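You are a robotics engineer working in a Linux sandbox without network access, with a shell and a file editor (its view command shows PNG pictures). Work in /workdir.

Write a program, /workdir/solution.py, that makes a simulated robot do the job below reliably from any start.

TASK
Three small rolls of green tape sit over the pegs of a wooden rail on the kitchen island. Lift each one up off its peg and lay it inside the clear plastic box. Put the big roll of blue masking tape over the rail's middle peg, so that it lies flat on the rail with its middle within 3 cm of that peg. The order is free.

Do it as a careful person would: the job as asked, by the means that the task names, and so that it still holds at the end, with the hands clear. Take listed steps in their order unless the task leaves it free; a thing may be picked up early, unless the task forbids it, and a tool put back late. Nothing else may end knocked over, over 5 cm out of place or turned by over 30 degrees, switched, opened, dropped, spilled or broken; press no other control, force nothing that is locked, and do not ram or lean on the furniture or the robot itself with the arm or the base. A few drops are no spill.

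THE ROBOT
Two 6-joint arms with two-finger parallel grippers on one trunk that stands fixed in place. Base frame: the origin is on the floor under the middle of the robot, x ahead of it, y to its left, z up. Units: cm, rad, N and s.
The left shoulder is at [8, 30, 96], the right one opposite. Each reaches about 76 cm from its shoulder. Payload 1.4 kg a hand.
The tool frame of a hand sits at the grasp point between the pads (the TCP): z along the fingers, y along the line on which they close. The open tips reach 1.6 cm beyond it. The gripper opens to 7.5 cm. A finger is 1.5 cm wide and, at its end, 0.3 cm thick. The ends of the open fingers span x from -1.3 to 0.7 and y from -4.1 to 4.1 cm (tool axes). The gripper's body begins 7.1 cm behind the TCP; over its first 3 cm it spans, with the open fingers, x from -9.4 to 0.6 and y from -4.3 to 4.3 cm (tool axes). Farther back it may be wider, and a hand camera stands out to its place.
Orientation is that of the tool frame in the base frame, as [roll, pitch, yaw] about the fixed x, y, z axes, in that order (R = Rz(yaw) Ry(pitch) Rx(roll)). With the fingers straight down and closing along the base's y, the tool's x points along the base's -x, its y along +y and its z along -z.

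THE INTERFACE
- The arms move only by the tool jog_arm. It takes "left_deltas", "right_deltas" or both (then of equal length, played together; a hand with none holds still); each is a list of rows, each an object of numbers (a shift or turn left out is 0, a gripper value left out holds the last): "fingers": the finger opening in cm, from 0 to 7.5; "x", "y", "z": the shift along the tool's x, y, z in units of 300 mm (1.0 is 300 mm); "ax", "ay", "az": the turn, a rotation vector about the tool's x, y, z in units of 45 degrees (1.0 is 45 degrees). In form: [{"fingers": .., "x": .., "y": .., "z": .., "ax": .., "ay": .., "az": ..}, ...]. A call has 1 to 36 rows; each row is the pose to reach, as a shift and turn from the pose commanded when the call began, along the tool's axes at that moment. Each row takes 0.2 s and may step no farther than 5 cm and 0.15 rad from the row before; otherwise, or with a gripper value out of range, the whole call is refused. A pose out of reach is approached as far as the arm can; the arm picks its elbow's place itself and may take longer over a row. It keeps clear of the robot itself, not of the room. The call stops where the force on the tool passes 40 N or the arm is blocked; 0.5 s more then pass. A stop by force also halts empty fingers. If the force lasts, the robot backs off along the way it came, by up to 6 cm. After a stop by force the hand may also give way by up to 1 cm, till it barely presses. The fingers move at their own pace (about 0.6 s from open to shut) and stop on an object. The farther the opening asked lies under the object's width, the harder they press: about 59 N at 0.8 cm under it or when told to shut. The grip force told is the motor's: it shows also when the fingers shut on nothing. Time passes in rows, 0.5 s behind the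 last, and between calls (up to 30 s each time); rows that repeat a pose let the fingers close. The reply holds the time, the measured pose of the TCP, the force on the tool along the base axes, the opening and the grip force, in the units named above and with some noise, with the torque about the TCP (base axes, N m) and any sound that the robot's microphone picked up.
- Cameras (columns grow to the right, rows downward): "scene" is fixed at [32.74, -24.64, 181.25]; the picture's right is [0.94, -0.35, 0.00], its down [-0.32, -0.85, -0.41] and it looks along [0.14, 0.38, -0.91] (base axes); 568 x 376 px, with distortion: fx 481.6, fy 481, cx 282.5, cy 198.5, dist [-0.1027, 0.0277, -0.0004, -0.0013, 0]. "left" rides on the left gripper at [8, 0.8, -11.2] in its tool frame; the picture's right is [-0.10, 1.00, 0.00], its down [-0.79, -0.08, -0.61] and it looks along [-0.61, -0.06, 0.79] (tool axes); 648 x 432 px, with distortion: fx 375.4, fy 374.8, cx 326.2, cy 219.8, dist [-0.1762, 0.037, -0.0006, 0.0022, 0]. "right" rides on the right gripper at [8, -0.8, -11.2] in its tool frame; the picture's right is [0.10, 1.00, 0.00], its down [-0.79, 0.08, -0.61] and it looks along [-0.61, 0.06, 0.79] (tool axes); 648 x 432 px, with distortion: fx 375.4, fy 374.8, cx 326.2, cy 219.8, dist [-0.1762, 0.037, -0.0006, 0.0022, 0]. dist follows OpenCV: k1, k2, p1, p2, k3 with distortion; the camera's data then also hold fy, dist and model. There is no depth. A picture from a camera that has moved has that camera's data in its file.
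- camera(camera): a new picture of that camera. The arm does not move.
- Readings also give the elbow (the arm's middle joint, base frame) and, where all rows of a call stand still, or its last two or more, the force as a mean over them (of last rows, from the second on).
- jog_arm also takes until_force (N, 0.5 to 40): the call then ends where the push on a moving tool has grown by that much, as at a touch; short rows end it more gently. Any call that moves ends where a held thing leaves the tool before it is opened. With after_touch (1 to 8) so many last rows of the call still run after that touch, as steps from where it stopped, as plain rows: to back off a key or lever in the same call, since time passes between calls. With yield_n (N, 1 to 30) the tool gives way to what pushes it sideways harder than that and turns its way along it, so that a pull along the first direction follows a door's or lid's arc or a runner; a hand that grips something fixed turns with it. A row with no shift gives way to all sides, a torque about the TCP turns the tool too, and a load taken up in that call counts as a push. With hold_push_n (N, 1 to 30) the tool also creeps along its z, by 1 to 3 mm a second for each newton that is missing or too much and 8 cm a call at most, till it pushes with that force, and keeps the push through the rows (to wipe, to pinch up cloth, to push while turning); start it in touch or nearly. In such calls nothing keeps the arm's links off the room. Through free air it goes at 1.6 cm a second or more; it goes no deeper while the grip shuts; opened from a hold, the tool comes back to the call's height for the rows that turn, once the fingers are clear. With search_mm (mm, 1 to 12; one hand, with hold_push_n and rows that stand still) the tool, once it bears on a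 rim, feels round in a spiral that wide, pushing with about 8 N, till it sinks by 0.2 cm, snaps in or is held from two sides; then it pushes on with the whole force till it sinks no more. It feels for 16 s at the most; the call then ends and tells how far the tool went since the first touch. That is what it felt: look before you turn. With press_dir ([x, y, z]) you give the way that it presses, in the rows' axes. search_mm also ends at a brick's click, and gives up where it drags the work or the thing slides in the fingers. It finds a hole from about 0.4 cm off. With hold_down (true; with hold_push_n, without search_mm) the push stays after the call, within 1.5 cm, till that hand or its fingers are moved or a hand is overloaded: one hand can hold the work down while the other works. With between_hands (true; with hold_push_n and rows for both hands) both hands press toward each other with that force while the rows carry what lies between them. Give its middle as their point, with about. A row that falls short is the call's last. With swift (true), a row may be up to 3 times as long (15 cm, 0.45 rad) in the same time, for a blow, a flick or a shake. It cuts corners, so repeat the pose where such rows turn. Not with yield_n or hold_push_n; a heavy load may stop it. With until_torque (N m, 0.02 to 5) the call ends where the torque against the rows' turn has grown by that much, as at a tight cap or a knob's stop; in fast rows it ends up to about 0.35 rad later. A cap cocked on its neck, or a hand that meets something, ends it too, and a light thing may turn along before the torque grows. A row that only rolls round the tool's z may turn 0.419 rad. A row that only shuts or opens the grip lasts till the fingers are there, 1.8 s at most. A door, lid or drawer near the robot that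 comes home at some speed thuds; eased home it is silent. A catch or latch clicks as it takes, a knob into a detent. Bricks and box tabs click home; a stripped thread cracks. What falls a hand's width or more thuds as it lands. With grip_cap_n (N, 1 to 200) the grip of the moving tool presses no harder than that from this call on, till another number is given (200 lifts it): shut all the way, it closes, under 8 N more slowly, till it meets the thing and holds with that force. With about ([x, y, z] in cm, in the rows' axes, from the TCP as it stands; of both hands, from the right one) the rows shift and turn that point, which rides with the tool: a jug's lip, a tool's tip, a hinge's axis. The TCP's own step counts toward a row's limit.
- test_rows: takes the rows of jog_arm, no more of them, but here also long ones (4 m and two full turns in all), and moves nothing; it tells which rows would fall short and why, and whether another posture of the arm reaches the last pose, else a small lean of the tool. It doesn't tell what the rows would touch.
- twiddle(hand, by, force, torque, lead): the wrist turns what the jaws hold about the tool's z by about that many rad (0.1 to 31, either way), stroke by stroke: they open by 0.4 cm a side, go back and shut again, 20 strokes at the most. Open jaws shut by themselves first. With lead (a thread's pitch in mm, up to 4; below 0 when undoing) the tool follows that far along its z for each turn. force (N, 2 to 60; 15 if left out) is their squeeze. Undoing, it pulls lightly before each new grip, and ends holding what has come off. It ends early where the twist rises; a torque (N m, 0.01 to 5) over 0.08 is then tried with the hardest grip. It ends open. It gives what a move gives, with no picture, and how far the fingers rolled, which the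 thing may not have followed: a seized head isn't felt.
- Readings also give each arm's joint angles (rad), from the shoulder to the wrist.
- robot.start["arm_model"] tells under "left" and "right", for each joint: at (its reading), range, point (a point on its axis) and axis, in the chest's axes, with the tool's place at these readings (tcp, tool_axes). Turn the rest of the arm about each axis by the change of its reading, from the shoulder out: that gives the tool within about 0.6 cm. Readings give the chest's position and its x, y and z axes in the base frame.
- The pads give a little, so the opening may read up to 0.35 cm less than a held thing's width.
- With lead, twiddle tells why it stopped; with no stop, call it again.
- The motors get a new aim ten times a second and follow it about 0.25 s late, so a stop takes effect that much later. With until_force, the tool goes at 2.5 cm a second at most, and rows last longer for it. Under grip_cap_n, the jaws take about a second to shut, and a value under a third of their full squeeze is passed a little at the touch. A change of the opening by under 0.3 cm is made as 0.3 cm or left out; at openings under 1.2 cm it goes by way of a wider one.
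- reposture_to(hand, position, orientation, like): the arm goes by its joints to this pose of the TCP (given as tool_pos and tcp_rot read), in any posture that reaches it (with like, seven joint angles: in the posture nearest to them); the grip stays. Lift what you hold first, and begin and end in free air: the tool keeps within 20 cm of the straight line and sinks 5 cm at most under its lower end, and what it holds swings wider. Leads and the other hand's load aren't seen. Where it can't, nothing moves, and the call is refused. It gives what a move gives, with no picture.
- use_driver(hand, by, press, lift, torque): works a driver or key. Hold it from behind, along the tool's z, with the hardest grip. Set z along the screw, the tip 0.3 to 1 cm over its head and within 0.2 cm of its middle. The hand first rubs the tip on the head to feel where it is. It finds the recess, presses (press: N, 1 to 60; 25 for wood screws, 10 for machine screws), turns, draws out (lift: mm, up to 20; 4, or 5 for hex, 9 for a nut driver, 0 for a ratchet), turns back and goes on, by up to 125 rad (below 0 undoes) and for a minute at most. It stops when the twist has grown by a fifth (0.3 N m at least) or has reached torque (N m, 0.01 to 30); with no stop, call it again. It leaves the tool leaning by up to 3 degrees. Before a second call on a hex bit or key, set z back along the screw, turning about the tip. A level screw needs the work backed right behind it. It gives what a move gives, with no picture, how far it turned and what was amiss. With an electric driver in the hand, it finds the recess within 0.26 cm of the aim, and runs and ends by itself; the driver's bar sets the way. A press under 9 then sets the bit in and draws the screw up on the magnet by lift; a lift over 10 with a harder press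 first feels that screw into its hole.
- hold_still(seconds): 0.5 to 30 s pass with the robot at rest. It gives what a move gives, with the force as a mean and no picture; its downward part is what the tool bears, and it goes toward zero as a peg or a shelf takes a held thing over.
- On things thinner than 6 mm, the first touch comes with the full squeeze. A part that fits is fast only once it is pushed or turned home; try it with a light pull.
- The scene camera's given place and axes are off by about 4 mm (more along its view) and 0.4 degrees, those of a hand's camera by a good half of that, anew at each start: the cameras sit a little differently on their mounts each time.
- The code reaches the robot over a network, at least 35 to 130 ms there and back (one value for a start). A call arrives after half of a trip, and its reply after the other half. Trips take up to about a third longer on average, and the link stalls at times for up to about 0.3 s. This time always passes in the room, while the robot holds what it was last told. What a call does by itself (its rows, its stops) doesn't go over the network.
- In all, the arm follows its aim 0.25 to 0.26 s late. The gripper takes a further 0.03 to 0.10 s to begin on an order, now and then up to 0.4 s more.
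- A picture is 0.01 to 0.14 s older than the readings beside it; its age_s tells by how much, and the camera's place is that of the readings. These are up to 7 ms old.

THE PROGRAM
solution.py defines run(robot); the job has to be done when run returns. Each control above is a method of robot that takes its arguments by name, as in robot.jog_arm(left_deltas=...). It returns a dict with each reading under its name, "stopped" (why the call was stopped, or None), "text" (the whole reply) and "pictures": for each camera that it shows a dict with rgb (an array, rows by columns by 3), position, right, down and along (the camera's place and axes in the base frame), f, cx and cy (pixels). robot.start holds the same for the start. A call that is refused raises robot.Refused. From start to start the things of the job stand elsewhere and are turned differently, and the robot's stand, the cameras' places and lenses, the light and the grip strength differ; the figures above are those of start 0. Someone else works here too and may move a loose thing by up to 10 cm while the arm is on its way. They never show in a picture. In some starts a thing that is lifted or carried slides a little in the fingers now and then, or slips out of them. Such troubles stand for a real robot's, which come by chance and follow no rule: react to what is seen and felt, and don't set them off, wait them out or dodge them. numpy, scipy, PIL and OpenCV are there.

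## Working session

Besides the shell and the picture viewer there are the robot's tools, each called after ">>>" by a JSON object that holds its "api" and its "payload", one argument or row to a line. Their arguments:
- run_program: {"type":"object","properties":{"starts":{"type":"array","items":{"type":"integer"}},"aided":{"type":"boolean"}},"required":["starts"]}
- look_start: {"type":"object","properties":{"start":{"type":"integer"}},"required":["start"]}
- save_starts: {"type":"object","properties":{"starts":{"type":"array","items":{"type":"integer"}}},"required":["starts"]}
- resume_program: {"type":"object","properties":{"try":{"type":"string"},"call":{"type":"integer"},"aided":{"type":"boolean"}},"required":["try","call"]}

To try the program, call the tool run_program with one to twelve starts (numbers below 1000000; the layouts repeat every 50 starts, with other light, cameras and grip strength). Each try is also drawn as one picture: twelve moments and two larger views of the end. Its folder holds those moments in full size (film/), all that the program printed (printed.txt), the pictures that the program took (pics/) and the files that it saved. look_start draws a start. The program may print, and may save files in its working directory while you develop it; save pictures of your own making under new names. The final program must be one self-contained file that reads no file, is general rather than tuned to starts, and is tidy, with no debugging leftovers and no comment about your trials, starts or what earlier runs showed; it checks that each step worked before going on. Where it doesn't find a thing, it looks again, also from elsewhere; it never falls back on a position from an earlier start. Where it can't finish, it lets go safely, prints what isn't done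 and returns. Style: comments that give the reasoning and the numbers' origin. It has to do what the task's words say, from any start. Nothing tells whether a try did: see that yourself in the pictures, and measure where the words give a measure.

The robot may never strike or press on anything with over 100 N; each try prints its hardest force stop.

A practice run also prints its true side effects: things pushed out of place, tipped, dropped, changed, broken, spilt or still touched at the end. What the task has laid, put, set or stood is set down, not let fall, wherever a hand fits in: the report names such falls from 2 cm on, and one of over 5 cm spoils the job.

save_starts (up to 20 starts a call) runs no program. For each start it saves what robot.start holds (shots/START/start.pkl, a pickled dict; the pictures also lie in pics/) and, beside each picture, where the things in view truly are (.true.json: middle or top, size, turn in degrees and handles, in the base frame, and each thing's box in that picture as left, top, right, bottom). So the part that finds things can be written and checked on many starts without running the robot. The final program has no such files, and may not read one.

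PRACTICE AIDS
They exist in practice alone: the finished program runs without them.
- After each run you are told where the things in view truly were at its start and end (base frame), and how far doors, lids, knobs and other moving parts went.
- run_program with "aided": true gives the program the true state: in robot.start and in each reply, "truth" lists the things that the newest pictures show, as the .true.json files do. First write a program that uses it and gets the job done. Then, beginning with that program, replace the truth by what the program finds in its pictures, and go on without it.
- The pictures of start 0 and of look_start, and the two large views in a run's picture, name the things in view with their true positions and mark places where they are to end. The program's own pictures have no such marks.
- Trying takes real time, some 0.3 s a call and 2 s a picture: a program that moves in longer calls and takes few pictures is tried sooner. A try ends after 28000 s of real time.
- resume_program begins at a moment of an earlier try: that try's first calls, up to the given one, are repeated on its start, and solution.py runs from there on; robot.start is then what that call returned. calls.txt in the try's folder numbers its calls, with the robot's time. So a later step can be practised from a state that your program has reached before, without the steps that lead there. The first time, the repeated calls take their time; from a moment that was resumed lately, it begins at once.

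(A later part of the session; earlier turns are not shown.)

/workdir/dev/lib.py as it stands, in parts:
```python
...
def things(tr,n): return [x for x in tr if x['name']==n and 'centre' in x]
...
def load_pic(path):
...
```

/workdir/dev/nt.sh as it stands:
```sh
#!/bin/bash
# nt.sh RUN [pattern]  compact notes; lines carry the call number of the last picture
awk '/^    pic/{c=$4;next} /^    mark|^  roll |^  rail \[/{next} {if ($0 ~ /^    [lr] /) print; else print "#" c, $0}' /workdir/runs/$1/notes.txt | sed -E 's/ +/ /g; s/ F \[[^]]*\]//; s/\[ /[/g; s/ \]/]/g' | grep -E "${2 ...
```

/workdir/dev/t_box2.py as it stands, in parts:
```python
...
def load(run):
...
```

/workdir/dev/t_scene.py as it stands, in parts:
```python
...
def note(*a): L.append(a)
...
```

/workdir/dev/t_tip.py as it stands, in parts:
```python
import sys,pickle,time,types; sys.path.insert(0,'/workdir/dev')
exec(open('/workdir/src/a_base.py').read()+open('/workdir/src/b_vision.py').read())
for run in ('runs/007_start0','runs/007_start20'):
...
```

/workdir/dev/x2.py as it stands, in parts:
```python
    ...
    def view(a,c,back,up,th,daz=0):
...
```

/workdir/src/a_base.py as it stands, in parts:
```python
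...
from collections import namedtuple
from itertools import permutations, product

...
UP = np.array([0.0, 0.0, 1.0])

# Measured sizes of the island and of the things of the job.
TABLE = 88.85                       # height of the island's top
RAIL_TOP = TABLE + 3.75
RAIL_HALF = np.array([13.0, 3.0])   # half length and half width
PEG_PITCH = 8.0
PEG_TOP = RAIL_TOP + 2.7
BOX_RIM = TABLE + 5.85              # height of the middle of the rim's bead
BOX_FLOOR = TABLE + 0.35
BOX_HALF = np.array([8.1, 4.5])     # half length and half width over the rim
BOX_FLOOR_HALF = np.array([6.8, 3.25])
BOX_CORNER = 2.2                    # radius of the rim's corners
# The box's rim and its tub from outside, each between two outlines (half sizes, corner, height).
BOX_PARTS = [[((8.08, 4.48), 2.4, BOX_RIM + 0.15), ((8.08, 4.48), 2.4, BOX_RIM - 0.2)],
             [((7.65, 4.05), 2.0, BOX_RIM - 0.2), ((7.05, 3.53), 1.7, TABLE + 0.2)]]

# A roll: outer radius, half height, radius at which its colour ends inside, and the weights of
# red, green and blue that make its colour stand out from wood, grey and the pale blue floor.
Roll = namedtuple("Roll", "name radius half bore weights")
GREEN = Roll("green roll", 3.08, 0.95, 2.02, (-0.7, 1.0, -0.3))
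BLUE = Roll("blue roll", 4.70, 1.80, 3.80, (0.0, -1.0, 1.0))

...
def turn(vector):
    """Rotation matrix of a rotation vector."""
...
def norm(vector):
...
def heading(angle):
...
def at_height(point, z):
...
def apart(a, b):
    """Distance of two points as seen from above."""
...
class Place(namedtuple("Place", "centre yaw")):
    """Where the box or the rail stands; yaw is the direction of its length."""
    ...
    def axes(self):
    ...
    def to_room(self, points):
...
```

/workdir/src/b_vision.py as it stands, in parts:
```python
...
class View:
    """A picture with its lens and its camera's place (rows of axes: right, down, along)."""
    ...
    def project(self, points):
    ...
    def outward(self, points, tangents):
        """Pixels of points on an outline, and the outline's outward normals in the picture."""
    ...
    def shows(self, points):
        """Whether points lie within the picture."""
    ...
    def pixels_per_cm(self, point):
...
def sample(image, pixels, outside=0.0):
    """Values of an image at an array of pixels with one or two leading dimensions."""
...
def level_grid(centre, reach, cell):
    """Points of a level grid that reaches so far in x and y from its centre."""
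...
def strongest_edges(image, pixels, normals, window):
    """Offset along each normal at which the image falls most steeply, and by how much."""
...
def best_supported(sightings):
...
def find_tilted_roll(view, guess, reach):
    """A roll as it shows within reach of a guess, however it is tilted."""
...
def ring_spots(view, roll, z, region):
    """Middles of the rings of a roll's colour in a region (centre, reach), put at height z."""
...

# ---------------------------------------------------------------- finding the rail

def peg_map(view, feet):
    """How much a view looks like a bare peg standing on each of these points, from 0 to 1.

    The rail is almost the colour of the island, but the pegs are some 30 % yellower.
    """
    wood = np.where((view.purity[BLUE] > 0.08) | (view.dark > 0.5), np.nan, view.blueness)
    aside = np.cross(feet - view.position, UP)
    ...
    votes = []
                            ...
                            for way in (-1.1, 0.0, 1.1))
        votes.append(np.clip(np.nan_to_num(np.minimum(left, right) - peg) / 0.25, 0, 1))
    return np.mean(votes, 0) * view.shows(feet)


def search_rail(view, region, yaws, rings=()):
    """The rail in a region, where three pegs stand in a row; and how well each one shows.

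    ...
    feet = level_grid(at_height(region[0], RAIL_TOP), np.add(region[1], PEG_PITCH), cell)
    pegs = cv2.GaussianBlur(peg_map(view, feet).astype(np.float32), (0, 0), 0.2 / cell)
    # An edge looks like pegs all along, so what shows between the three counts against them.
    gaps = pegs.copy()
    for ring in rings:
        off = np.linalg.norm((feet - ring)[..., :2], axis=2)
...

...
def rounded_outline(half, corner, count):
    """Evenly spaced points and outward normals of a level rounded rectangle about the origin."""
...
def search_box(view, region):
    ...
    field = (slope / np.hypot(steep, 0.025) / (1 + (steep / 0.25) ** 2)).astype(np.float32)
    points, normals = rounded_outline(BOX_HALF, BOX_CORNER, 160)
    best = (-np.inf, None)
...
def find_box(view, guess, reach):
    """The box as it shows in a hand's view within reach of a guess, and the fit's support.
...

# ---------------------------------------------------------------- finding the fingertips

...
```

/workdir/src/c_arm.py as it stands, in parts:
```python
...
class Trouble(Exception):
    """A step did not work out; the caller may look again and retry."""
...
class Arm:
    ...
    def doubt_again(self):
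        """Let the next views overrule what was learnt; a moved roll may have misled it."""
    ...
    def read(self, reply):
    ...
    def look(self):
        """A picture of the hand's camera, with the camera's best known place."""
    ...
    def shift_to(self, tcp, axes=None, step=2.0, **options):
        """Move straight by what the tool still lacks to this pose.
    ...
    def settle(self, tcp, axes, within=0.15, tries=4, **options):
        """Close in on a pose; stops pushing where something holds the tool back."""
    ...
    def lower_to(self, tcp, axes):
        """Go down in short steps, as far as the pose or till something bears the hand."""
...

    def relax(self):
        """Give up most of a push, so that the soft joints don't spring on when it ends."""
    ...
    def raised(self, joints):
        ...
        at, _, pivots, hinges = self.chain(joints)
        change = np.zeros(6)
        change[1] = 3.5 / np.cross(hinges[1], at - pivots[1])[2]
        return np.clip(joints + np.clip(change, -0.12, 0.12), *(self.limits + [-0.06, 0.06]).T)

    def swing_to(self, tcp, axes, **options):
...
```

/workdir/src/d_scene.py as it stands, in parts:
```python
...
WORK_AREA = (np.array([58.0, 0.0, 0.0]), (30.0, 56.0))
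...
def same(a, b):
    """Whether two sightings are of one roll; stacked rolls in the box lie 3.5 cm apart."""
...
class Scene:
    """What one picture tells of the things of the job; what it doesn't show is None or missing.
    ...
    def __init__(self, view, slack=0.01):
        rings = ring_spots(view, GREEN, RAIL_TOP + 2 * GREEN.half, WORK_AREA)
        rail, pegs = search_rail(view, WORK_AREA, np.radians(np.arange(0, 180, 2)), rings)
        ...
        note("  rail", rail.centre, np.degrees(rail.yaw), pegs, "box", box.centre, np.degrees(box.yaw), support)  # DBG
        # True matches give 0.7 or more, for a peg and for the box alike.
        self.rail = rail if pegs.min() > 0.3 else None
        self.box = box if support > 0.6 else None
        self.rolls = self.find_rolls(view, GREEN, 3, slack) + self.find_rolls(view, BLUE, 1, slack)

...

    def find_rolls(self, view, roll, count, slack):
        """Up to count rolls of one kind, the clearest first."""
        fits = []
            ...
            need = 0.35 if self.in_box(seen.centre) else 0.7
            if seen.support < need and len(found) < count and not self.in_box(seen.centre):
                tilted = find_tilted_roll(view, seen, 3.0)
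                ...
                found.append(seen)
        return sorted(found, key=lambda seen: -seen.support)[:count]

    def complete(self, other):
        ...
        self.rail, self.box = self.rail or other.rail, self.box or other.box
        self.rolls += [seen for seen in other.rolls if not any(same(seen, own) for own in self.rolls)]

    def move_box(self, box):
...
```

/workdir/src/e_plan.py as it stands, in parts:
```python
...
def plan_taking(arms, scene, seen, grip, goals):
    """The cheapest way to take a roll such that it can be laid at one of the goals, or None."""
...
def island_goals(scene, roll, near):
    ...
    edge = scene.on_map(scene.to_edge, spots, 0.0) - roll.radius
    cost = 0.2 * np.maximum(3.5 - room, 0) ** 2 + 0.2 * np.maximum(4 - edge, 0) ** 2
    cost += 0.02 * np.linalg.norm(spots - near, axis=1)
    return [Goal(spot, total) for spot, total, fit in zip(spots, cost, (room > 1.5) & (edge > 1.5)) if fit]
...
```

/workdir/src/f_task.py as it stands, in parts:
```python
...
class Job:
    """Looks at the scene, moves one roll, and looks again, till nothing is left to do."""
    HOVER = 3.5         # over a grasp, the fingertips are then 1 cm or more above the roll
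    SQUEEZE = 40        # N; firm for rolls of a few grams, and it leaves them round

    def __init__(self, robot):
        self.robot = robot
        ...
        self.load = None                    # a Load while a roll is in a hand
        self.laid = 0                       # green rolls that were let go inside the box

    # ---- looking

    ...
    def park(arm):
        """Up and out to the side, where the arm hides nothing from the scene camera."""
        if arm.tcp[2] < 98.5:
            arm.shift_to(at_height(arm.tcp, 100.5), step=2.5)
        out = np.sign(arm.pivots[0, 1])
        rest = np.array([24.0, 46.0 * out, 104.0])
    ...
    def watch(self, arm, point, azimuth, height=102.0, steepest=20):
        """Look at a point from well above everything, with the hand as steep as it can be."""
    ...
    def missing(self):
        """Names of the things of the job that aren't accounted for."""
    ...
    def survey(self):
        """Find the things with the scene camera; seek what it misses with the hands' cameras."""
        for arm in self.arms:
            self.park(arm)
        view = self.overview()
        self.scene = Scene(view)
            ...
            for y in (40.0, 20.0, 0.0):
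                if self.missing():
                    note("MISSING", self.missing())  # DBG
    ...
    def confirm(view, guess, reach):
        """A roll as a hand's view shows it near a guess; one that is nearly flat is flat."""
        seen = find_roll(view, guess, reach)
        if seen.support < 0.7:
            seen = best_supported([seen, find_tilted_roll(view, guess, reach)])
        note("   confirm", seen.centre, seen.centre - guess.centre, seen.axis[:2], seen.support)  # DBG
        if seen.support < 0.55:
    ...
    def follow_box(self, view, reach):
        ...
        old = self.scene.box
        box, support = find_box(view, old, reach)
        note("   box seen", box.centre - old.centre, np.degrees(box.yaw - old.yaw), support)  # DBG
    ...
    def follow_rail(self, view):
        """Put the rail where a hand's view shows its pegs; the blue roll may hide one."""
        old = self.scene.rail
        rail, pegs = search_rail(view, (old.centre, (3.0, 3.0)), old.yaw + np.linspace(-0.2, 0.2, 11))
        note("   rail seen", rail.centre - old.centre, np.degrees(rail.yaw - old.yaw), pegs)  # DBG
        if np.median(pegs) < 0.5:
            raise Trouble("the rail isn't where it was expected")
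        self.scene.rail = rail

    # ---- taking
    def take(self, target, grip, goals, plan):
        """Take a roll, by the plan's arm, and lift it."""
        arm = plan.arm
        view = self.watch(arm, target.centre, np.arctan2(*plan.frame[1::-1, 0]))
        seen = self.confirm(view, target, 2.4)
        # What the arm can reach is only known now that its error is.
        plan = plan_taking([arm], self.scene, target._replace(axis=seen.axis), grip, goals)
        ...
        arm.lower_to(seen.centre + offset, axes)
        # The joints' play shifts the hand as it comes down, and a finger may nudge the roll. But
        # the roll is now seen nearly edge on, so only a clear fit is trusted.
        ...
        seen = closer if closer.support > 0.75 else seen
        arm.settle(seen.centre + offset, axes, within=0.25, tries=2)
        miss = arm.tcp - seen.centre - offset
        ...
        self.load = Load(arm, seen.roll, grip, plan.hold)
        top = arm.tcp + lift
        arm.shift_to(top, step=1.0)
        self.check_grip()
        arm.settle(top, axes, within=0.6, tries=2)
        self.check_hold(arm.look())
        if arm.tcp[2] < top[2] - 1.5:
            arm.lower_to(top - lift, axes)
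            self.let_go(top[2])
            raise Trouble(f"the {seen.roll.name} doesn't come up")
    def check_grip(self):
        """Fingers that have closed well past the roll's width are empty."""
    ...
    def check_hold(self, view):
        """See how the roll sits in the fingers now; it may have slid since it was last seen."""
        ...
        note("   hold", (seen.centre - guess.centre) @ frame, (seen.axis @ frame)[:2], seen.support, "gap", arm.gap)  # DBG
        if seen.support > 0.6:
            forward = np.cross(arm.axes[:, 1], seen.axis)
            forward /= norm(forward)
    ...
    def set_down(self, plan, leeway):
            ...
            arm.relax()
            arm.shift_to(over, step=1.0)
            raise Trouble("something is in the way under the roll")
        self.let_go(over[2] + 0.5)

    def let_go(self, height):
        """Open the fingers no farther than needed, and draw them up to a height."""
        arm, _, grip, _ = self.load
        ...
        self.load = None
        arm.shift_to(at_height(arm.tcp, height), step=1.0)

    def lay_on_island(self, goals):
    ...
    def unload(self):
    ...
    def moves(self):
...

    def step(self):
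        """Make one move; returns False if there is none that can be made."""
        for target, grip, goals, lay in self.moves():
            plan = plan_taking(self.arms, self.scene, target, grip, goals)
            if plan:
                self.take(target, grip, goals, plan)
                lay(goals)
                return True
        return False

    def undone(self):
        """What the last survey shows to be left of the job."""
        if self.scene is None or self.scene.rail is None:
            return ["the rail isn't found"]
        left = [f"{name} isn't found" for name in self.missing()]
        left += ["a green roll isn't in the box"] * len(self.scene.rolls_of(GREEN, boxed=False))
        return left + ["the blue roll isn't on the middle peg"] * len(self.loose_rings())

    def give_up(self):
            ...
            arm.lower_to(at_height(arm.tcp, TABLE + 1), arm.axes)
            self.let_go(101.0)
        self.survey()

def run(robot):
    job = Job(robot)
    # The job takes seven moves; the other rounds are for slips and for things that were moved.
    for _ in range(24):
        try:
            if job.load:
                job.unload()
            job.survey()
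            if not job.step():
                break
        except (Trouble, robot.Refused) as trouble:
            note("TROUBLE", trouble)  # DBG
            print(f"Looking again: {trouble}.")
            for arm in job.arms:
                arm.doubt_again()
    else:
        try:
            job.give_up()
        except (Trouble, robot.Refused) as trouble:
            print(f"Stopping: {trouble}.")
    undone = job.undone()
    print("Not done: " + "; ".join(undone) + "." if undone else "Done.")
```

```bash
cd /workdir; python3 - <<'EOF'
import re
def sub(f,a,b,n=1):
    s=open(f).read(); assert s.count(a)==n,(f,a,s.count(a)); open(f,'w').write(s.replace(a,b))
C='src/c_arm.py'; F='src/f_task.py'; B='src/b_vision.py'; D='src/d_scene.py'; E='src/e_plan.py'; A='src/a_base.py'
sub(C,'''        change = np.zeros(6)
        change[1] = 3.5 / np.cross(hinges[1], at - pivots[1])[2]
        return np.clip(joints + np.clip(change, -0.12, 0.12), *(self.limits + [-0.06, 0.06]).T)
''','''        lever = np.cross(hinges[1], at - pivots[1])[2]
        return joints + np.clip(3.5 / lever, -0.12, 0.12) * np.eye(6)[1]
''')
sub(C,'''    def relax(self):''','''    def rise_to(self, height):
        """Go straight up; friction can leave the hand 2 cm short, so it may take another pull."""
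        top = at_height(self.tcp, height)
        for _ in range(3):
            if self.tcp[2] > height - 0.7 or not self.shift_to(top, step=1.0):
                break

    def relax(self):''')
sub(F,'''        if arm.tcp[2] < 98.5:
            arm.shift_to(at_height(arm.tcp, 100.5), step=2.5)
''','''        arm.rise_to(Job.CLEAR)
''')
sub(F,'''    SQUEEZE = 40        # N; firm for rolls of a few grams, and it leaves them round
''','''    SQUEEZE = 40        # N; firm for rolls of a few grams, and it leaves them round
    CLEAR = 99.5        # with the tool this high, the fingertips pass over all that is here
''')
sub(F,'''        self.laid = 0                       # green rolls that were let go inside the box
''','''        self.laid = 0                       # green rolls that were let go inside the box
        self.setbacks = 0                   # failures since the last move that worked
''')
sub(F,'''        """Find the things with the scene camera; seek what it misses with the hands' cameras."""''',
'''        """Find the things with the scene camera; seek what it misses with the hands' cameras.

        When the job is stuck the hands look round as well, which also tells them their errors.
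        """''')
sub(F,'''                if self.missing():''','''                if self.missing() or self.setbacks == 4:''')
sub(F,'''        """Put the rail where a hand's view shows its pegs; the blue roll may hide one."""''',
'''        """Check with a hand's view that the pegs are still there; the blue roll may hide one."""''')
sub(F,'''        rail, pegs = search_rail(view, (old.centre, (3.0, 3.0)), old.yaw + np.linspace(-0.2, 0.2, 11))''',
'''        yaws = old.yaw + np.linspace(-0.2, 0.2, 11)
        rail, pegs = search_rail(view, (old.centre, (4.0, 4.0)), yaws)''')
sub(F,'''        if np.median(pegs) < 0.5:
            raise Trouble("the rail isn't where it was expected")
        self.scene.rail = rail
''','''        if np.median(pegs) < 0.5 or apart(rail.centre, old.centre) > 3:
            raise Trouble("the rail isn't where it was expected")
        # This low view is exact sideways but poor in depth; the arm's error is the other doubt.
        self.scene.rail = old._replace(centre=(old.centre + rail.centre) / 2)
''')
sub(F,'''        view = self.watch(arm, target.centre, np.arctan2(*plan.frame[1::-1, 0]))
        seen = self.confirm(view, target, 2.4)
''','''        # After a setback the roll is looked at from another side.
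        azimuth = np.arctan2(*plan.frame[1::-1, 0]) + (0.0, 0.35, -0.35)[self.setbacks % 3]
        seen = self.confirm(self.watch(arm, target.centre, azimuth), target, 2.4)
''')
s=open(F).read()
a=s.index("        # The joints' play shifts the hand as it comes down"); b=s.index("        arm.settle(seen.centre + offset, axes, within=0.25, tries=2)")
s=s[:a]+s[b:]; open(F,'w').write(s)
sub(F,"        arm.settle(seen.centre + offset, axes, within=0.25, tries=2)","        arm.settle(seen.centre + offset, axes, within=0.3, tries=3)")
sub(F,'''        top = arm.tcp + lift
        arm.shift_to(top, step=1.0)
        self.check_grip()
        arm.settle(top, axes, within=0.6, tries=2)
        self.check_hold(arm.look())
        if arm.tcp[2] < top[2] - 1.5:
            arm.lower_to(top - lift, axes)
''','''        top = arm.tcp + lift
        arm.rise_to(top[2])
        self.check_hold(arm.look())
        if arm.tcp[2] < top[2] - 2.0:
            arm.lower_to(top - lift, axes)
''')
sub(F,'''        if seen.support < 0.7:
            seen = best_supported([seen, find_tilted_roll(view, guess, 1.8)])
''','''        if seen.support < 0.75:
            seen = best_supported([seen, find_tilted_roll(view, guess, 1.8)])
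''')
sub(F,"        if seen.support > 0.6:\n","        if seen.support > 0.75:\n")
sub(F,"        arm.shift_to(at_height(arm.tcp, height), step=1.0)\n","        arm.rise_to(height)\n")
sub(F,"        self.let_go(over[2] + 0.5)","        self.let_go()")
sub(F,"    def let_go(self, height):\n        \"\"\"Open the fingers no farther than needed, and draw them up to a height.\"\"\"","    def let_go(self):\n        \"\"\"Open the fingers no farther than needed, and draw them straight up.\"\"\"")
sub(F,"        arm.rise_to(height)\n","        arm.rise_to(self.CLEAR)\n")
sub(F,"            self.let_go(top[2])","            self.let_go()")
sub(F,"            self.let_go(101.0)","            self.let_go()")
sub(F,"            arm.shift_to(over, step=1.0)\n","            arm.rise_to(over[2])\n")
s=open(F).read()
a=s.index("    def step(self):"); b=s.index("    def undone(self):")
s=s[:a]+'''    def step(self):
        """Make the best move; after every second setback the next best gets its turn."""
        skip, options = self.setbacks // 2, []
        for target, grip, goals, lay in self.moves():
            plan = plan_taking(self.arms, self.scene, target, grip, goals)
            if plan:
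                options.append((target, grip, goals, plan, lay))
            if len(options) > skip:
                break
        if not options:
            raise Trouble("no move can be made")
        target, grip, goals, plan, lay = options[skip % len(options)]
        self.take(target, grip, goals, plan)
        lay(goals)
        self.setbacks = 0

'''+s[b:]
a=s.index("def run(robot):")
s=s[:a]+'''def run(robot):
    job = Job(robot)
    # The job takes seven moves; the other rounds are for slips and for things that were moved.
    for _ in range(30):
        try:
            if job.load:
                job.unload()
            job.survey()
            if not job.undone():
                print("Done.")
                return
            job.step()
        except (Trouble, robot.Refused) as trouble:
            note("TROUBLE", trouble)  # DBG
            print(f"Looking again: {trouble}.")
            job.setbacks += 1
            if job.setbacks > 8:
                break
            for arm in job.arms:
                arm.doubt_again()
    try:
        job.give_up()
    except (Trouble, robot.Refused) as trouble:
        print(f"Stopping: {trouble}.")
    undone = job.undone()
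    print("Not done: " + "; ".join(undone) + "." if undone else "Done.")
'''
open(F,'w').write(s)
# hidden pegs
sub(B,'''    """How much a view looks like a bare peg standing on each of these points, from 0 to 1.

    The rail is almost the colour of the island, but the pegs are some 30 % yellower.
    """''','''    """How much a view looks like a bare peg standing on each of these points, from 0 to 1, and
    how much of such a peg the robot or the blue roll would hide.

    The rail is almost the colour of the island, but the pegs are some 30 % yellower.
    """''')
sub(B,'''        votes.append(np.clip(np.nan_to_num(np.minimum(left, right) - peg) / 0.25, 0, 1))
    return np.mean(votes, 0) * view.shows(feet)
''','''        votes.append(np.clip((np.minimum(left, right) - peg) / 0.25, 0, 1))
    return np.nan_to_num(votes).mean(0) * view.shows(feet), np.isnan(votes).mean(0)
''')
sub(B,'''    pegs = cv2.GaussianBlur(peg_map(view, feet).astype(np.float32), (0, 0), 0.2 / cell)
    # An edge looks like pegs all along, so what shows between the three counts against them.
    gaps = pegs.copy()
''','''    shown, hidden = (cv2.GaussianBlur(chart.astype(np.float32), (0, 0), 0.2 / cell)
                     for chart in peg_map(view, feet))
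    # An edge looks like pegs all along, so what shows between the three counts against them.
    pegs, gaps = shown + 0.4 * hidden, shown
''')
sub(D,'''        self.rail = rail if pegs.min() > 0.3 else None''','''        self.rail = rail if pegs.min() > 0.3 and np.median(pegs) > 0.5 else None''')
sub(D,'''        # True matches give 0.7 or more, for a peg and for the box alike.''','''        # True matches give 0.7 or more, for a peg and for the box alike; one peg may be hidden.''')
sub(D,'''        self.rolls = self.find_rolls(view, GREEN, 3, slack) + self.find_rolls(view, BLUE, 1, slack)''',
'''        self.rolls = self.find_rolls(view, GREEN, slack) + self.find_rolls(view, BLUE, slack)''')
sub(D,'''    def find_rolls(self, view, roll, count, slack):
        """Up to count rolls of one kind, the clearest first."""''','''    def find_rolls(self, view, roll, slack):
        """The rolls of one kind, the clearest first."""''')
sub(D,"len(found) < count and","len(found) < roll.count and")
sub(D,"[:count]","[:roll.count]")
sub(D,'''        self.rolls += [seen for seen in other.rolls if not any(same(seen, own) for own in self.rolls)]
''','''        for seen in other.rolls:
            own = [known for known in self.rolls if known.roll is seen.roll]
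            if len(own) < seen.roll.count and not any(same(seen, known) for known in own):
                self.rolls.append(seen)
''')
sub(A,'''# A roll: outer radius, half height, radius at which its colour ends inside, and the weights of
# red, green and blue that make its colour stand out from wood, grey and the pale blue floor.
Roll = namedtuple("Roll", "name radius half bore weights")
GREEN = Roll("green roll", 3.08, 0.95, 2.02, (-0.7, 1.0, -0.3))
BLUE = Roll("blue roll", 4.70, 1.80, 3.80, (0.0, -1.0, 1.0))''','''# A kind of roll: how many there are, outer radius, half height, radius at which its colour ends
# inside, and the weights of red, green and blue that make its colour stand out from wood, grey
# and the pale blue floor.
Roll = namedtuple("Roll", "name count radius half bore weights")
GREEN = Roll("green roll", 3, 3.08, 0.95, 2.02, (-0.7, 1.0, -0.3))
BLUE = Roll("blue roll", 1, 4.70, 1.80, 3.80, (0.0, -1.0, 1.0))''')
sub(A,'"name count radius','"name number radius')
s=open(D).read().replace('roll.count','roll.number'); open(D,'w').write(s)
sub(E,'''    cost = 0.2 * np.maximum(3.5 - room, 0) ** 2 + 0.2 * np.maximum(4 - edge, 0) ** 2
''','''    # A roll that slips out of the fingers can land several cm away, so the edge is shunned.
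    cost = 0.2 * np.maximum(3.5 - room, 0) ** 2 + 0.05 * np.maximum(9 - edge, 0) ** 2
''')
EOF
./build.sh dbg; cat dev/t_scene.py dev/t_sc2.py dev/t_plan.py
```

```text
1593 lines
exec(open('/workdir/dev/lib.py').read())
L=[]
def note(*a): L.append(a)
for i in range(int(sys.argv[1]),60,2):
    L.clear(); t0=time.time()
    st=pickle.load(open(f'shots/{i}/start.pkl','rb')); v=View(st['pictures']['scene']); sc=Scene(v)
    tr=json.load(open(glob.glob(f'shots/{i}/pics/*scene.true.json')[0]))['things']
    for n,pl in (('dowelled rail',sc.rail),('food box',sc.box)):
        if pl and apart(pl.centre,np.array(things(tr,n)[0]['centre']))>1.7: print(i,'WRONG',n,pl)
    if not(len(sc.rolls)==4 and sc.box and sc.rail and all(tilt_of(s.axis)==0 for s in sc.rolls)) or min(s.support for s in sc.rolls)<.7:
        print(i,'%.1fs'%(time.time()-t0),bool(sc.box),bool(sc.rail),len(sc.rolls),*['%s %s t%d %.2f;'%(l[1][0],l[2].round(),np.degrees(tilt_of(l[3])),l[4]) for l in L[1:] if l[4]>.4 and not (l[4]>.7 and tilt_of(l[3])==0)],'n',len(L)-1)
exec(open('/workdir/dev/lib.py').read())
def note(*a): print(*[('%.2f'%x if isinstance(x,float) else x) for x in a]) if not a[0].strip()=='roll' or a[-1]>.25 else 0
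for f in sys.argv[1:]:
    t0=time.time(); print(f); Scene(load_pic(f)); print('%.1fs'%(time.time()-t0))
exec(open('/workdir/dev/lib.py').read())
import time
def lay(p,sc,roll,grip):
    q=plan_laying(p.arm,sc,roll,p.hold,grip.release,[p.goal])
    return '%s%d/%d'%(p.arm.side[0],round(np.degrees(np.arccos(-p.hold.axes[2,2]))),round(np.degrees(tilt_of(q.frame[:,2]))))
for i in range(int(sys.argv[1]),50,int(sys.argv[2])):
    t0=time.time()
    st=pickle.load(open(f'shots/{i}/start.pkl','rb')); v=View(st['pictures']['scene']); sc=Scene(v); sc.map_island(v); assert len(sc.rolls)==4 and sc.box and all(tilt_of(s.axis)==0 for s in sc.rolls),i; A=[Arm(Fake(st),h) for h in('left','right')]
    o=[]
    def pop(s): sc.rolls=[x for x in sc.rolls if x is not s]
    for k in range(3):
        bg=box_goals(sc)
        P=[(plan_taking(A,sc,s,ACROSS,staging_goals(A,sc,s,GREEN_WALL,bg)),s) for s in sorted([s for s in sc.rolls if s.roll is GREEN and sc.over_rail(s.centre)],key=lambda s:hardship(A,sc,s,ACROSS))[:1]]
        P=[x for x in P if x[0]]
        if not P: o.append('NO PEG PLAN'); break
        p,s=min(P,key=lambda x:x[0].cost); pop(s); t=Sighting(GREEN,p.goal.point+.95*UP,UP,1); sc.rolls.append(t)
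        q=plan_taking(A,sc,t,GREEN_WALL,bg)
        if not q: o.append('NO BOX PLAN'); break
        o.append('%s%.1f>%s,%.1f%s'%(p.arm.side[0],p.cost,lay(q,sc,GREEN,GREEN_WALL),q.cost,'!%d'%q.goal.cost if q.goal.cost else '')); pop(t); sc.rolls.append(Sighting(GREEN,at_height(q.goal.point,90.15),UP,1))
    b=[s for s in sc.rolls if s.roll is BLUE][0]
    p=plan_taking(A,sc,b,BLUE_WALL,[Goal(sc.rail.centre,0)])
    if i in (2,6,10) or '!' in ''.join(o) or 'NO' in ''.join(o) or not p or max(float(x.split(',')[1]) for x in o)>1.2 or max(float(x[1:4]) for x in o)>3: print(i,*o,'|','%.1f'%p.cost if p else 'NO RING PLAN','%.0fs'%(time.time()-t0),flush=True)
```

```bash
cd /workdir; export OMP_NUM_THREADS=1; (python3 dev/t_scene.py 0 & python3 dev/t_scene.py 1; wait) 2>&1 | tail; python3 - <<'EOF'
exec(open('/workdir/dev/lib.py').read())
L=[]
def note(*a): L.append(a)
import re
for run in ('013_start18','013_start6','013_start0','013_start2','013_start29','013_start46'):
    F=_files(run); T=open(f'runs/{run}/notes.txt').read()
    calls=[int(c) for c in re.findall(r'pic scene call (\d+)',T)]
    for c in (calls[7:11] if '18' in run else calls[-1:]):
        L.clear(); sc=Scene(load_pic(F[c])); print(run,c,L[0][1],L[0][3],[ (s.roll.name[0],s.centre,round(s.support,2)) for s in sc.rolls if s.roll is BLUE],len(sc.rolls))
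EOF
```

```text
013_start18 222 [63.25  1.5  92.6 ] [0.8  0.85 0.9 ] [('b', array([46.73, 10.09, 90.65]), 0.99)] 4
013_start18 250 [63.    2.25 92.6 ] [0.8 0.4 0.4] [('b', array([64.03,  5.39, 90.68]), 1.0)] 4
013_start18 265 [63.75  2.25 92.6 ] [0.79 0.4  0.4 ] [('b', array([64.03,  5.4 , 90.68]), 1.0)] 4
013_start18 280 [63.    2.25 92.6 ] [0.81 0.4  0.4 ] [('b', array([64.05,  5.39, 90.67]), 1.0)] 4
013_start6 297 [ 80.   -55.75  92.6 ] [0.4 0.4 0.8] [('b', array([66.73, 13.97, 90.65]), 0.92)] 2
013_start0 230 [61.   11.75 92.6 ] [0.85 0.58 0.82] [('b', array([59.28, 12.62, 94.4 ]), 1.0)] 4
013_start2 249 [66.75  5.5  92.6 ] [0.56 0.59 0.81] [('b', array([67.86,  5.31, 94.4 ]), 0.87)] 4
013_start29 276 [61.75  2.25 92.6 ] [0.83 0.83 0.87] [('b', array([60.99,  2.96, 94.4 ]), 1.0)] 4
013_start46 227 [66.75 29.75 92.6 ] [0.61 0.75 0.84] [('b', array([66.74, 29.76, 94.4 ]), 0.99)] 4
```

```bash
cd /workdir; python3 - <<'EOF'
exec(open('/workdir/dev/lib.py').read())
ims=[]
for run,c,p in (('013_start18',250,(58,0,92)),('013_start6',297,(60,5,92))):
    v=load_pic(_files(run)[c]); u=v.project(np.array(p,float)).astype(int)
    im=cv2.imread(_files(run)[c])[max(0,u[1]-80):u[1]+80,max(0,u[0]-110):u[0]+110]; ims.append(cv2.resize(im,(660,480),interpolation=cv2.INTER_CUBIC))
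cv2.imwrite('out/m.png',np.hstack(ims))
EOF
dev/nt.sh 013_start6 'TRUTH|MISS|TROUBLE' | tail -4 | cut -c1-250; grep -A8 "pic scene call 297" runs/013_start6/notes.txt | cut -c1-200
```

```text
#297 TRUTH insu [54.6, -3.6, 90.1] y-73 t0 | insu [53.7, -6.9, 92.0] y-63 t0 | insu [53.3, -10.5, 90.1] y-106 t0 | mask [67.1, 13.9, 94.4] y145 t0 |
#297 MISSING ['the rail']
#299 MISSING ['the rail']
#301 MISSING ['the rail']
    pic scene call 297
  rail [66.25 13.75 92.6 ] 90.00 [0.29 0.42 0.48] box [53.48 -6.63 94.7 ] 78.22 1.00
  roll green roll [54.07 -3.63 90.15] [0. 0. 1.] 0.72
  roll blue roll [66.73 13.97 90.65] [0. 0. 1.] 0.92
  TRUTH insu [54.6, -3.6, 90.1] y-73 t0 | insu [53.7, -6.9, 92.0] y-63 t0 | insu [53.3, -10.5, 90.1] y-106 t0 | mask [67.1, 13.9, 94.4] y145 t0 |
MISSING ['the rail']
    l 14 at [ 35.98  36.08 113.9 ] lag [ 0.05  0.1  -0.1 ] F [-2.1 -1.1 -3.4] gap 7.51  
    pic left call 299
  rail [63.5  18.25 92.6 ] 98.00 [0.55 0.   0.91] box [53.8 48.7 94.7] 24.00 0.00
```

View /workdir/out/m.png

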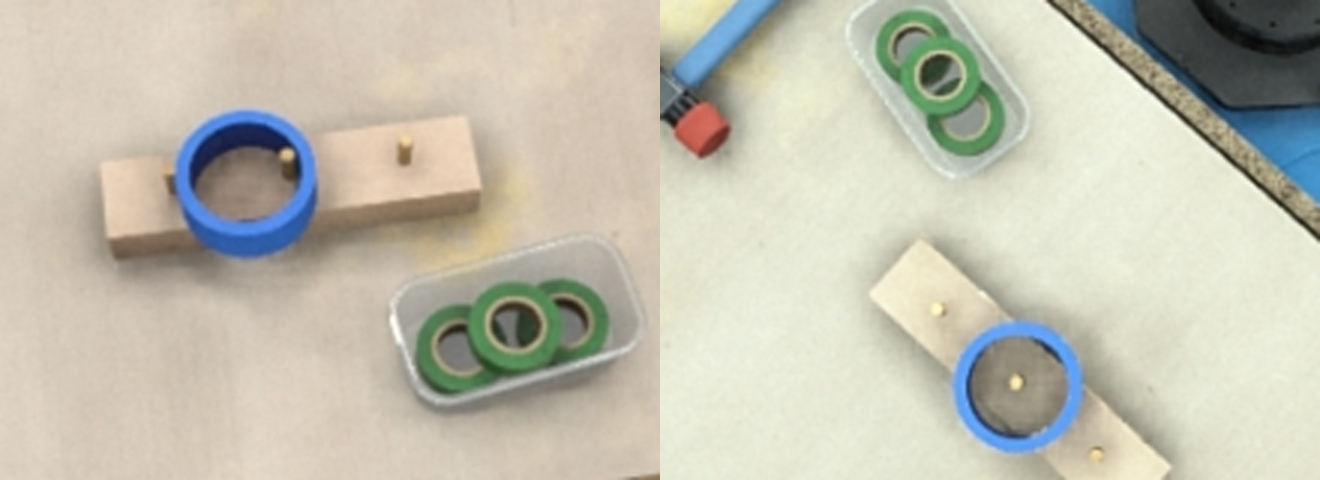

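```bash
cd /workdir; export OMP_NUM_THREADS=1; cat > dev/t_railcol.py <<'EOF'
exec(open('/workdir/dev/lib.py').read())
out=[];R={}
for i in range(60):
    st=pickle.load(open(f'shots/{i}/start.pkl','rb')); v=View(st['pictures']['scene'])
    rings=ring_spots(v,GREEN,RAIL_TOP+2*GREEN.half,WORK_AREA)
    rail,pegs=search_rail(v,WORK_AREA,np.radians(np.arange(0,180,2)),rings); R[i]=tuple(rail)
    p,n=rounded_outline(RAIL_HALF,0.3,120)
    def S(d):
        px=v.project(rail.to_room(p+d*n)); c=np.log(sample(v.rgb,px[None])[0]+20); ok=(sample(v.purity[GREEN],px[None])[0]<0.03)
        return c,ok
    (a,oa),(b,ob)=S(-0.8),S(2.5)
    d=(a-b)[oa&ob]
    rg=d[:,0]-d[:,1]; gb=d[:,1]-d[:,2]
    out.append([i,np.median(rg),np.percentile(rg,15),np.median(gb),np.percentile(gb,15),np.median(d[:,1]),len(d)])
pickle.dump(R,open('out/rails.pkl','wb'))
o=np.array(out); np.set_printoptions(precision=3)
print(o[np.argsort(o[:,1])][:8]); print(o.mean(0),o.std(0))
EOF
python3 dev/t_railcol.py
```

```text
numpy/_core/fromnumeric.py:3860: RuntimeWarning: Mean of empty slice.
  return _methods._mean(a, axis=axis, dtype=dtype,
numpy/_core/_methods.py:144: RuntimeWarning: invalid value encountered in divide
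  ret = ret.dtype.type(ret / rcount)
Traceback (most recent call last):
  File "/workdir/dev/t_railcol.py", line 14, in <module>
    out.append([i,np.median(rg),np.percentile(rg,15),np.median(gb),np.percentile(gb,15),np.median(d[:,1]),len(d)])
                                ~~~~~~~~~~~~~^^^^^^^
IndexError: index -1 is out of bounds for axis 0 with size 0
```

```bash
cd /workdir; export OMP_NUM_THREADS=1; sed -i 's/<0.03)/<0.1)/' dev/t_railcol.py; python3 dev/t_railcol.py
```

```text
[[31.     0.016 -0.049  0.047  0.034 -0.043 76.   ]
 [10.     0.021 -0.052  0.042  0.01  -0.034 80.   ]
 [25.     0.023 -0.029  0.047  0.016 -0.054 79.   ]
 [34.     0.024 -0.029  0.041  0.02  -0.05  72.   ]
 [37.     0.028 -0.037  0.044  0.03  -0.056 76.   ]
 [55.     0.028 -0.039  0.045  0.034 -0.085 64.   ]
 [49.     0.029 -0.025  0.047  0.012 -0.052 78.   ]
 [53.     0.03  -0.02   0.047  0.034 -0.064 76.   ]]
[29.5    0.035 -0.017  0.043  0.026 -0.059 72.033] [17.318  0.005  0.021  0.004  0.009  0.016  6.083]
```

```bash
cd /workdir; export OMP_NUM_THREADS=1; python3 - <<'EOF'
exec(open('/workdir/dev/lib.py').read())
R=pickle.load(open('out/rails.pkl','rb'))
ims=[]
def tile(v,c):
    g=level_grid(at_height(c,RAIL_TOP),(16,22),0.15); b=sample(v.blueness,v.project(g)); m=np.median(b)
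    return np.clip(128+(b-m)*700,0,255).astype(np.uint8).T[::-1,::-1].T.T
for i in (31,10,25,3,7,44):
    st=pickle.load(open(f'shots/{i}/start.pkl','rb')); ims.append(tile(View(st['pictures']['scene']),R[i][0]))
for run,c,p in (('013_start18',250,(63,2,92)),('013_start6',297,(66,13,92))): ims.append(tile(load_pic(_files(run)[c]),np.array(p,float)))
top=np.vstack([np.hstack(ims[:4]),np.hstack(ims[4:])])
hs=[]
for run,c in (('013_start18',237),('013_start18',138),('013_start0',69)):
    v=load_pic(_files(run)[c]); b=v.blueness; hs.append(cv2.resize(np.clip(128+(b-np.median(b[:200]))*700,0,255).astype(np.uint8),(top.shape[1]//3,260)))
h=np.hstack(hs); h=np.pad(h,((0,0),(0,top.shape[1]-h.shape[1])))
cv2.imwrite('out/m.png',np.vstack([top,h])); print(top.shape)
EOF
```

```text
(428, 1176)
```

View /workdir/out/m.png

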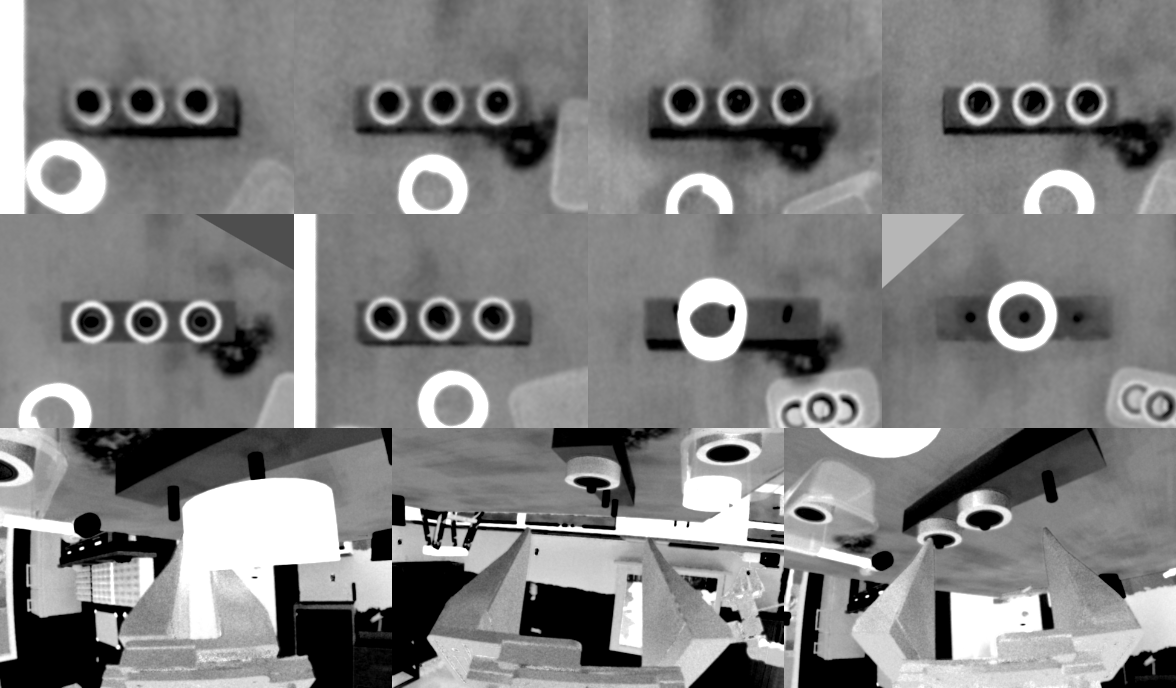

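```bash
cd /workdir; cp -r src /tmp/src_pegs; python3 - <<'EOF'
def sub(f,a,b,n=1):
    s=open(f).read(); assert s.count(a)==n,(f,a,s.count(a)); open(f,'w').write(s.replace(a,b))
C='src/c_arm.py'; F='src/f_task.py'; B='src/b_vision.py'; D='src/d_scene.py'; E='src/e_plan.py'; A='src/a_base.py'
s=open(A).read()
a=s.index("# Measured sizes"); b=s.index("# A kind of roll")
s=s[:a]+'''# Measured sizes of the island and of the things of the job.
TABLE = 88.85                       # height of the island's top
RAIL_TOP = TABLE + 3.75
PEG_PITCH = 8.0
PEG_TOP = RAIL_TOP + 2.7
BOX_RIM = TABLE + 5.85              # height of the middle of the rim's bead
BOX_FLOOR = TABLE + 0.35
BOX_FLOOR_HALF = np.array([6.8, 3.25])

# The box or the rail: half length and width, the corners' radius, the heights of the edges that
# bound it in a picture on its far and near side, by how much it looks bluer than the island, and
# its parts. A part fills the space between two outlines (half sizes, corner, height).
Solid = namedtuple("Solid", "name half corner far near contrast parts")
BOX = Solid("box", np.array([8.1, 4.5]), 2.2, BOX_RIM, BOX_RIM, 0.05,
            [[((8.08, 4.48), 2.4, BOX_RIM + 0.15), ((8.08, 4.48), 2.4, BOX_RIM - 0.2)],
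             [((7.65, 4.05), 2.0, BOX_RIM - 0.2), ((7.05, 3.53), 1.7, TABLE + 0.2)]])
RAIL = Solid("rail", np.array([13.0, 3.0]), 0.1, RAIL_TOP, TABLE, -0.12,
             [[((13.0, 3.0), 0.1, RAIL_TOP), ((13.0, 3.0), 0.1, TABLE)]])

'''+s[b:]
open(A,'w').write(s)
s=open(B).read()
a=s.index("# ---------------------------------------------------------------- finding the rail"); b=s.index("# ---------------------------------------------------------------- finding the fingertips")
s=s[:a]+'''# ---------------------------------------------------------------- finding the box and the rail

def along_line(points, length, marks):
    return np.column_stack([np.interp(marks, length, values) for values in points.T])


def rounded_outline(half, corner, count):
    """Evenly spaced points and outward normals of a level rounded rectangle about the origin."""
    angles = np.linspace(0, 2 * np.pi, 2000, endpoint=False) + 1e-3
    normals = heading(np.r_[angles, angles[0]])
    points = np.sign(normals) * np.r_[np.subtract(half, corner), 0] + corner * normals
    length = np.r_[0, np.cumsum(np.linalg.norm(np.diff(points, axis=0), axis=1))]
    marks = (np.arange(count) + 0.5) * length[-1] / count
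    return along_line(points, length, marks), along_line(normals, length, marks)


def search_solid(view, solid, region):
    """The best match of a solid's outline within a region (centre, reach).

    A match scores by the share of the outline along which the blueness changes as the solid
    would change it; far stronger edges belong to other things.
    """
    cell = 0.3
    half = int(norm(solid.half) / cell) + 2
    field = 0.0
    for z, facing in ((solid.near, 1), (solid.far, -1)):
        grid = level_grid(at_height(region[0], z), np.add(region[1], half * cell), cell)
        blur = max(0.1, 0.4 * cell * view.pixels_per_cm(grid.mean((0, 1))))
        image = cv2.GaussianBlur(view.blueness / solid.contrast, (0, 0), blur)
        level = np.where(view.shows(grid), sample(image, view.project(grid), np.nan), np.nan)
        slope = np.gradient(cv2.GaussianBlur(level, (0, 0), 0.17 / cell), cell)
        slope = np.nan_to_num(np.dstack(slope[::-1]))
        steep = np.linalg.norm(slope, axis=2, keepdims=True)
        side = facing * (slope * (grid - view.position)[..., :2]).sum(2, keepdims=True) > 0
        field += side * slope / np.hypot(steep, 0.5) / (1 + (steep / 5) ** 2)
    points, normals = rounded_outline(solid.half, solid.corner, 200)
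    best = (-np.inf, None)
    for yaw in np.arange(0, np.pi, 0.55 / solid.half[0]):
        rotation = turn(yaw * UP)
        cells = np.round(points @ rotation.T / cell).astype(int) + half
        template = np.zeros((2 * half + 1, 2 * half + 1, 2), np.float32)
        np.add.at(template, (cells[:, 1], cells[:, 0]), -(normals @ rotation.T)[:, :2])
        match = cv2.matchTemplate(field.astype(np.float32), template, cv2.TM_CCORR)
        _, score, _, (i, j) = cv2.minMaxLoc(match)
        if score > best[0]:
            best = (score, Place(grid[j + half, i + half], yaw))
    return best[1]


def silhouette(view, solid, place, count=100):
    """Points (in the place's own axes) on a solid's silhouette, their pixels and normals."""
    def flatten(points):
        seen = (place.to_room(points) - view.position) @ view.axes.T
        return (seen[:, :2] / np.maximum(seen[:, 2:], 1.0)).astype(np.float32)

    hulls = []
    for part in solid.parts:
        points = np.vstack([rounded_outline(half, corner, 240)[0] + (z - solid.far) * UP
                            for half, corner, z in part])
        order = cv2.convexHull(flatten(points), returnPoints=False).ravel()
        hulls.append(points[np.r_[order[::-1], order[-1]]])
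    points, tangents = [], []
    for hull in hulls:
        length = np.r_[0, np.cumsum(np.linalg.norm(np.diff(flatten(hull), axis=0), axis=1))]
        marks = (np.arange(count) + 0.5) * length[-1] / count
        here, ahead = (along_line(hull, length, marks + step) for step in (0, 0.4 * marks[0]))
        covers = [flatten(other) for other in hulls if other is not hull]
        bare = [all(cv2.pointPolygonTest(cover, spot, False) < 0 for cover in covers)
                for spot in flatten(here).tolist()]
        points.append(here[bare])
        tangents.append((ahead - here)[bare])
    points = np.vstack(points)
    return (points, *view.outward(place.to_room(points), np.vstack(tangents) @ place.axes.T))


def clear_of_things(view):
    """Where a picture shows neither the robot nor a roll, nor their blurred edges."""
    hidden = (view.dark > 0.5) | (view.purity[GREEN] > 0.08) | (view.purity[BLUE] > 0.15)
    return 1 - cv2.dilate(hidden.astype(np.float32), np.ones((7, 7), np.uint8))


def nudge_solid(view, solid, guess, reach, swing):
    """The place within reach and swing of a guess at which a solid's silhouette fits best."""
    scale = view.pixels_per_cm(guess.centre)
    clear = clear_of_things(view)
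    image, weight = (cv2.GaussianBlur(image, (0, 0), max(0.6, 0.1 * scale))
                     for image in (view.blueness / solid.contrast * clear, clear))
    image /= weight + 1e-6
    shifts = level_grid(np.zeros(3), (reach, reach), 0.25).reshape(-1, 1, 3)
    best = (-np.inf, guess)
    for yaw in guess.yaw + np.linspace(-swing, swing, 2 * int(swing / 0.04) + 1):
        turned = Place(guess.centre, yaw)
        points, _, normals = silhouette(view, solid, turned, 60)
        pixels = view.project(turned.to_room(points) + shifts)
        inner, outer = (pixels + way * max(1.5, 0.25 * scale) * normals for way in (-1, 1))
        rise = sample(image, inner) - sample(image, outer)
        votes = rise / np.hypot(rise, 0.5) / (1 + (rise / 4) ** 2)
        score = (votes * sample(clear, inner) * sample(clear, outer)).mean(1)
        if score.max() > best[0]:
            best = (score.max(), Place(guess.centre + shifts[score.argmax(), 0], yaw))
    return best[1]


def fit_solid(view, solid, guess, height_doubt):
    """Fit a solid's silhouette to the picture's edges, from a guess that is within 0.6 cm.

    Returns the place and the share of the unhidden silhouette that lies on an edge.
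    """
    scale = view.pixels_per_cm(guess.centre)
    image = cv2.GaussianBlur(view.blueness / solid.contrast, (0, 0), max(0.5, 0.07 * scale))
    clear = clear_of_things(view)
    state = np.zeros(4)                                  # shift and turn from the guess

    def place(s):
        return Place(guess.centre + s[:3], guess.yaw + s[3])

    for reach in (0.7, 0.45, 0.3, 0.3):
        points, pixels, out = silhouette(view, solid, place(state))
        offsets, falls = strongest_edges(image, pixels, out, max(2.0, round(reach * scale)))
        edges = pixels + offsets[:, None] * out
        free = sample(clear, pixels) * sample(clear, edges) > 0.5
        good = free & (falls > 0.16) & (falls < 3)
        if good.sum() < 20:
            return guess, 0.0

        def misfit(s):
            moved = view.project(place(s).to_room(points))
            return ((moved - edges) * out).sum(1)[good] / max(0.6, 0.07 * scale)

        for _ in range(3):
            weight = 1 / np.sqrt(1 + (misfit(state) * 0.3 / reach) ** 2)
            state = least_squares(lambda s: np.r_[weight * misfit(s), s[:2], s[2] / height_doubt],
                                  state, max_nfev=4).x
    on_edge = (np.abs(misfit(state)) < 1.5).sum()
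    return place(state), float(on_edge / max(free.sum(), 0.4 * len(points)))


def find_solid(view, solid, guess, reach):
    """A solid as it shows in a hand's view within reach of a guess, and the fit's support.

    Glare can mislead the search, so several heights and the guess itself are tried.
    """
    starts = [nudge_solid(view, solid, Place(guess.centre + z * UP, guess.yaw), reach, 0.08 * reach)
              for z in (-0.5, 0.0, 0.5)]
    fits = [fit_solid(view, solid, start, 0.3) for start in [guess] + starts]
    return max(fits, key=lambda fit: fit[1])


'''+s[b:]
open(B,'w').write(s)
s=open(D).read()
a=s.index("        rings = ring_spots(view, GREEN, RAIL_TOP"); b=s.index("        self.rolls = self.find_rolls(view, GREEN")
s=s[:a]+'''        fits = [fit_solid(view, solid, search_solid(view, solid, WORK_AREA), slack)
                for solid in (RAIL, BOX)]
        note("  rail", fits[0][0].centre, np.degrees(fits[0][0].yaw), fits[0][1], "box", fits[1][0].centre, np.degrees(fits[1][0].yaw), fits[1][1])  # DBG
        # True matches have a support of 0.7 or more.
        self.rail, self.box = (place if support > 0.6 else None for place, support in fits)
'''+s[b:]
s=s.replace('RAIL_HALF','RAIL.half').replace('BOX_HALF','BOX.half').replace('BOX_CORNER','BOX.corner')
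open(D,'w').write(s)
sub(A,"from itertools import permutations, product","from itertools import product")
sub(F,"find_box(view, old, reach)","find_solid(view, BOX, old, reach)")
EOF
cat > dev/t_rail.py <<'EOF'
exec(open('/workdir/dev/lib.py').read())
import re
R=pickle.load(open('out/rails.pkl','rb'))
o=[]
for i in range(int(sys.argv[1]),60,2):
    st=pickle.load(open(f'shots/{i}/start.pkl','rb')); v=View(st['pictures']['scene']); t0=time.time()
    g=search_solid(v,RAIL,WORK_AREA); p,s=fit_solid(v,RAIL,g,0.01)
    b,sb=fit_solid(v,BOX,search_solid(v,BOX,WORK_AREA),0.01)
    o.append([i,*(p.centre-R[i][0])[:2],np.degrees(p.yaw-R[i][1]),s,sb,time.time()-t0])
o=np.array(o); print(o.mean(0),o.std(0)); print(o[np.argsort(o[:,4])][:4]); print(o[np.argsort(o[:,5])][:2])
EOF
export OMP_NUM_THREADS=1; (python3 dev/t_rail.py 0 & python3 dev/t_rail.py 1; wait) 2>&1 | tail -20
```

```text
[ 29.   -16.34 -18.84  -6.07   0.3    0.96   0.87] [17.31 11.01 20.52 45.8   0.39  0.06  0.03]
[[  2.   -27.3  -17.05  -0.31   0.     1.     0.87]
 [  6.   -21.7  -51.15  -0.31   0.     1.     0.86]
 [ 10.   -12.35 -42.2  -90.     0.     0.88   0.87]
 [  8.   -12.6  -41.65  89.38   0.     0.95   0.85]]
[[ 18.   -28.51   3.02   0.14   0.7    0.76   0.86]
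 [ 14.    -9.05 -41.65 -87.58   0.     0.82   0.86]]
[ 30.   -16.89 -15.91 -12.     0.44   0.91   0.88] [17.31 11.18 21.84 44.39  0.43  0.09  0.02]
[[  1.   -32.75 -17.05  -0.31   0.     0.97   0.9 ]
 [  3.   -23.2  -17.95  -0.31   0.     0.72   0.87]
 [  5.   -24.45  -1.6   -0.31   0.     0.94   0.93]
 [  7.   -12.95 -41.55 -90.     0.     0.9    0.87]]
[[ 19.   -11.55 -71.9  -90.     0.     0.71   0.82]
 [  3.   -23.2  -17.95  -0.31   0.     0.72   0.87]]
```

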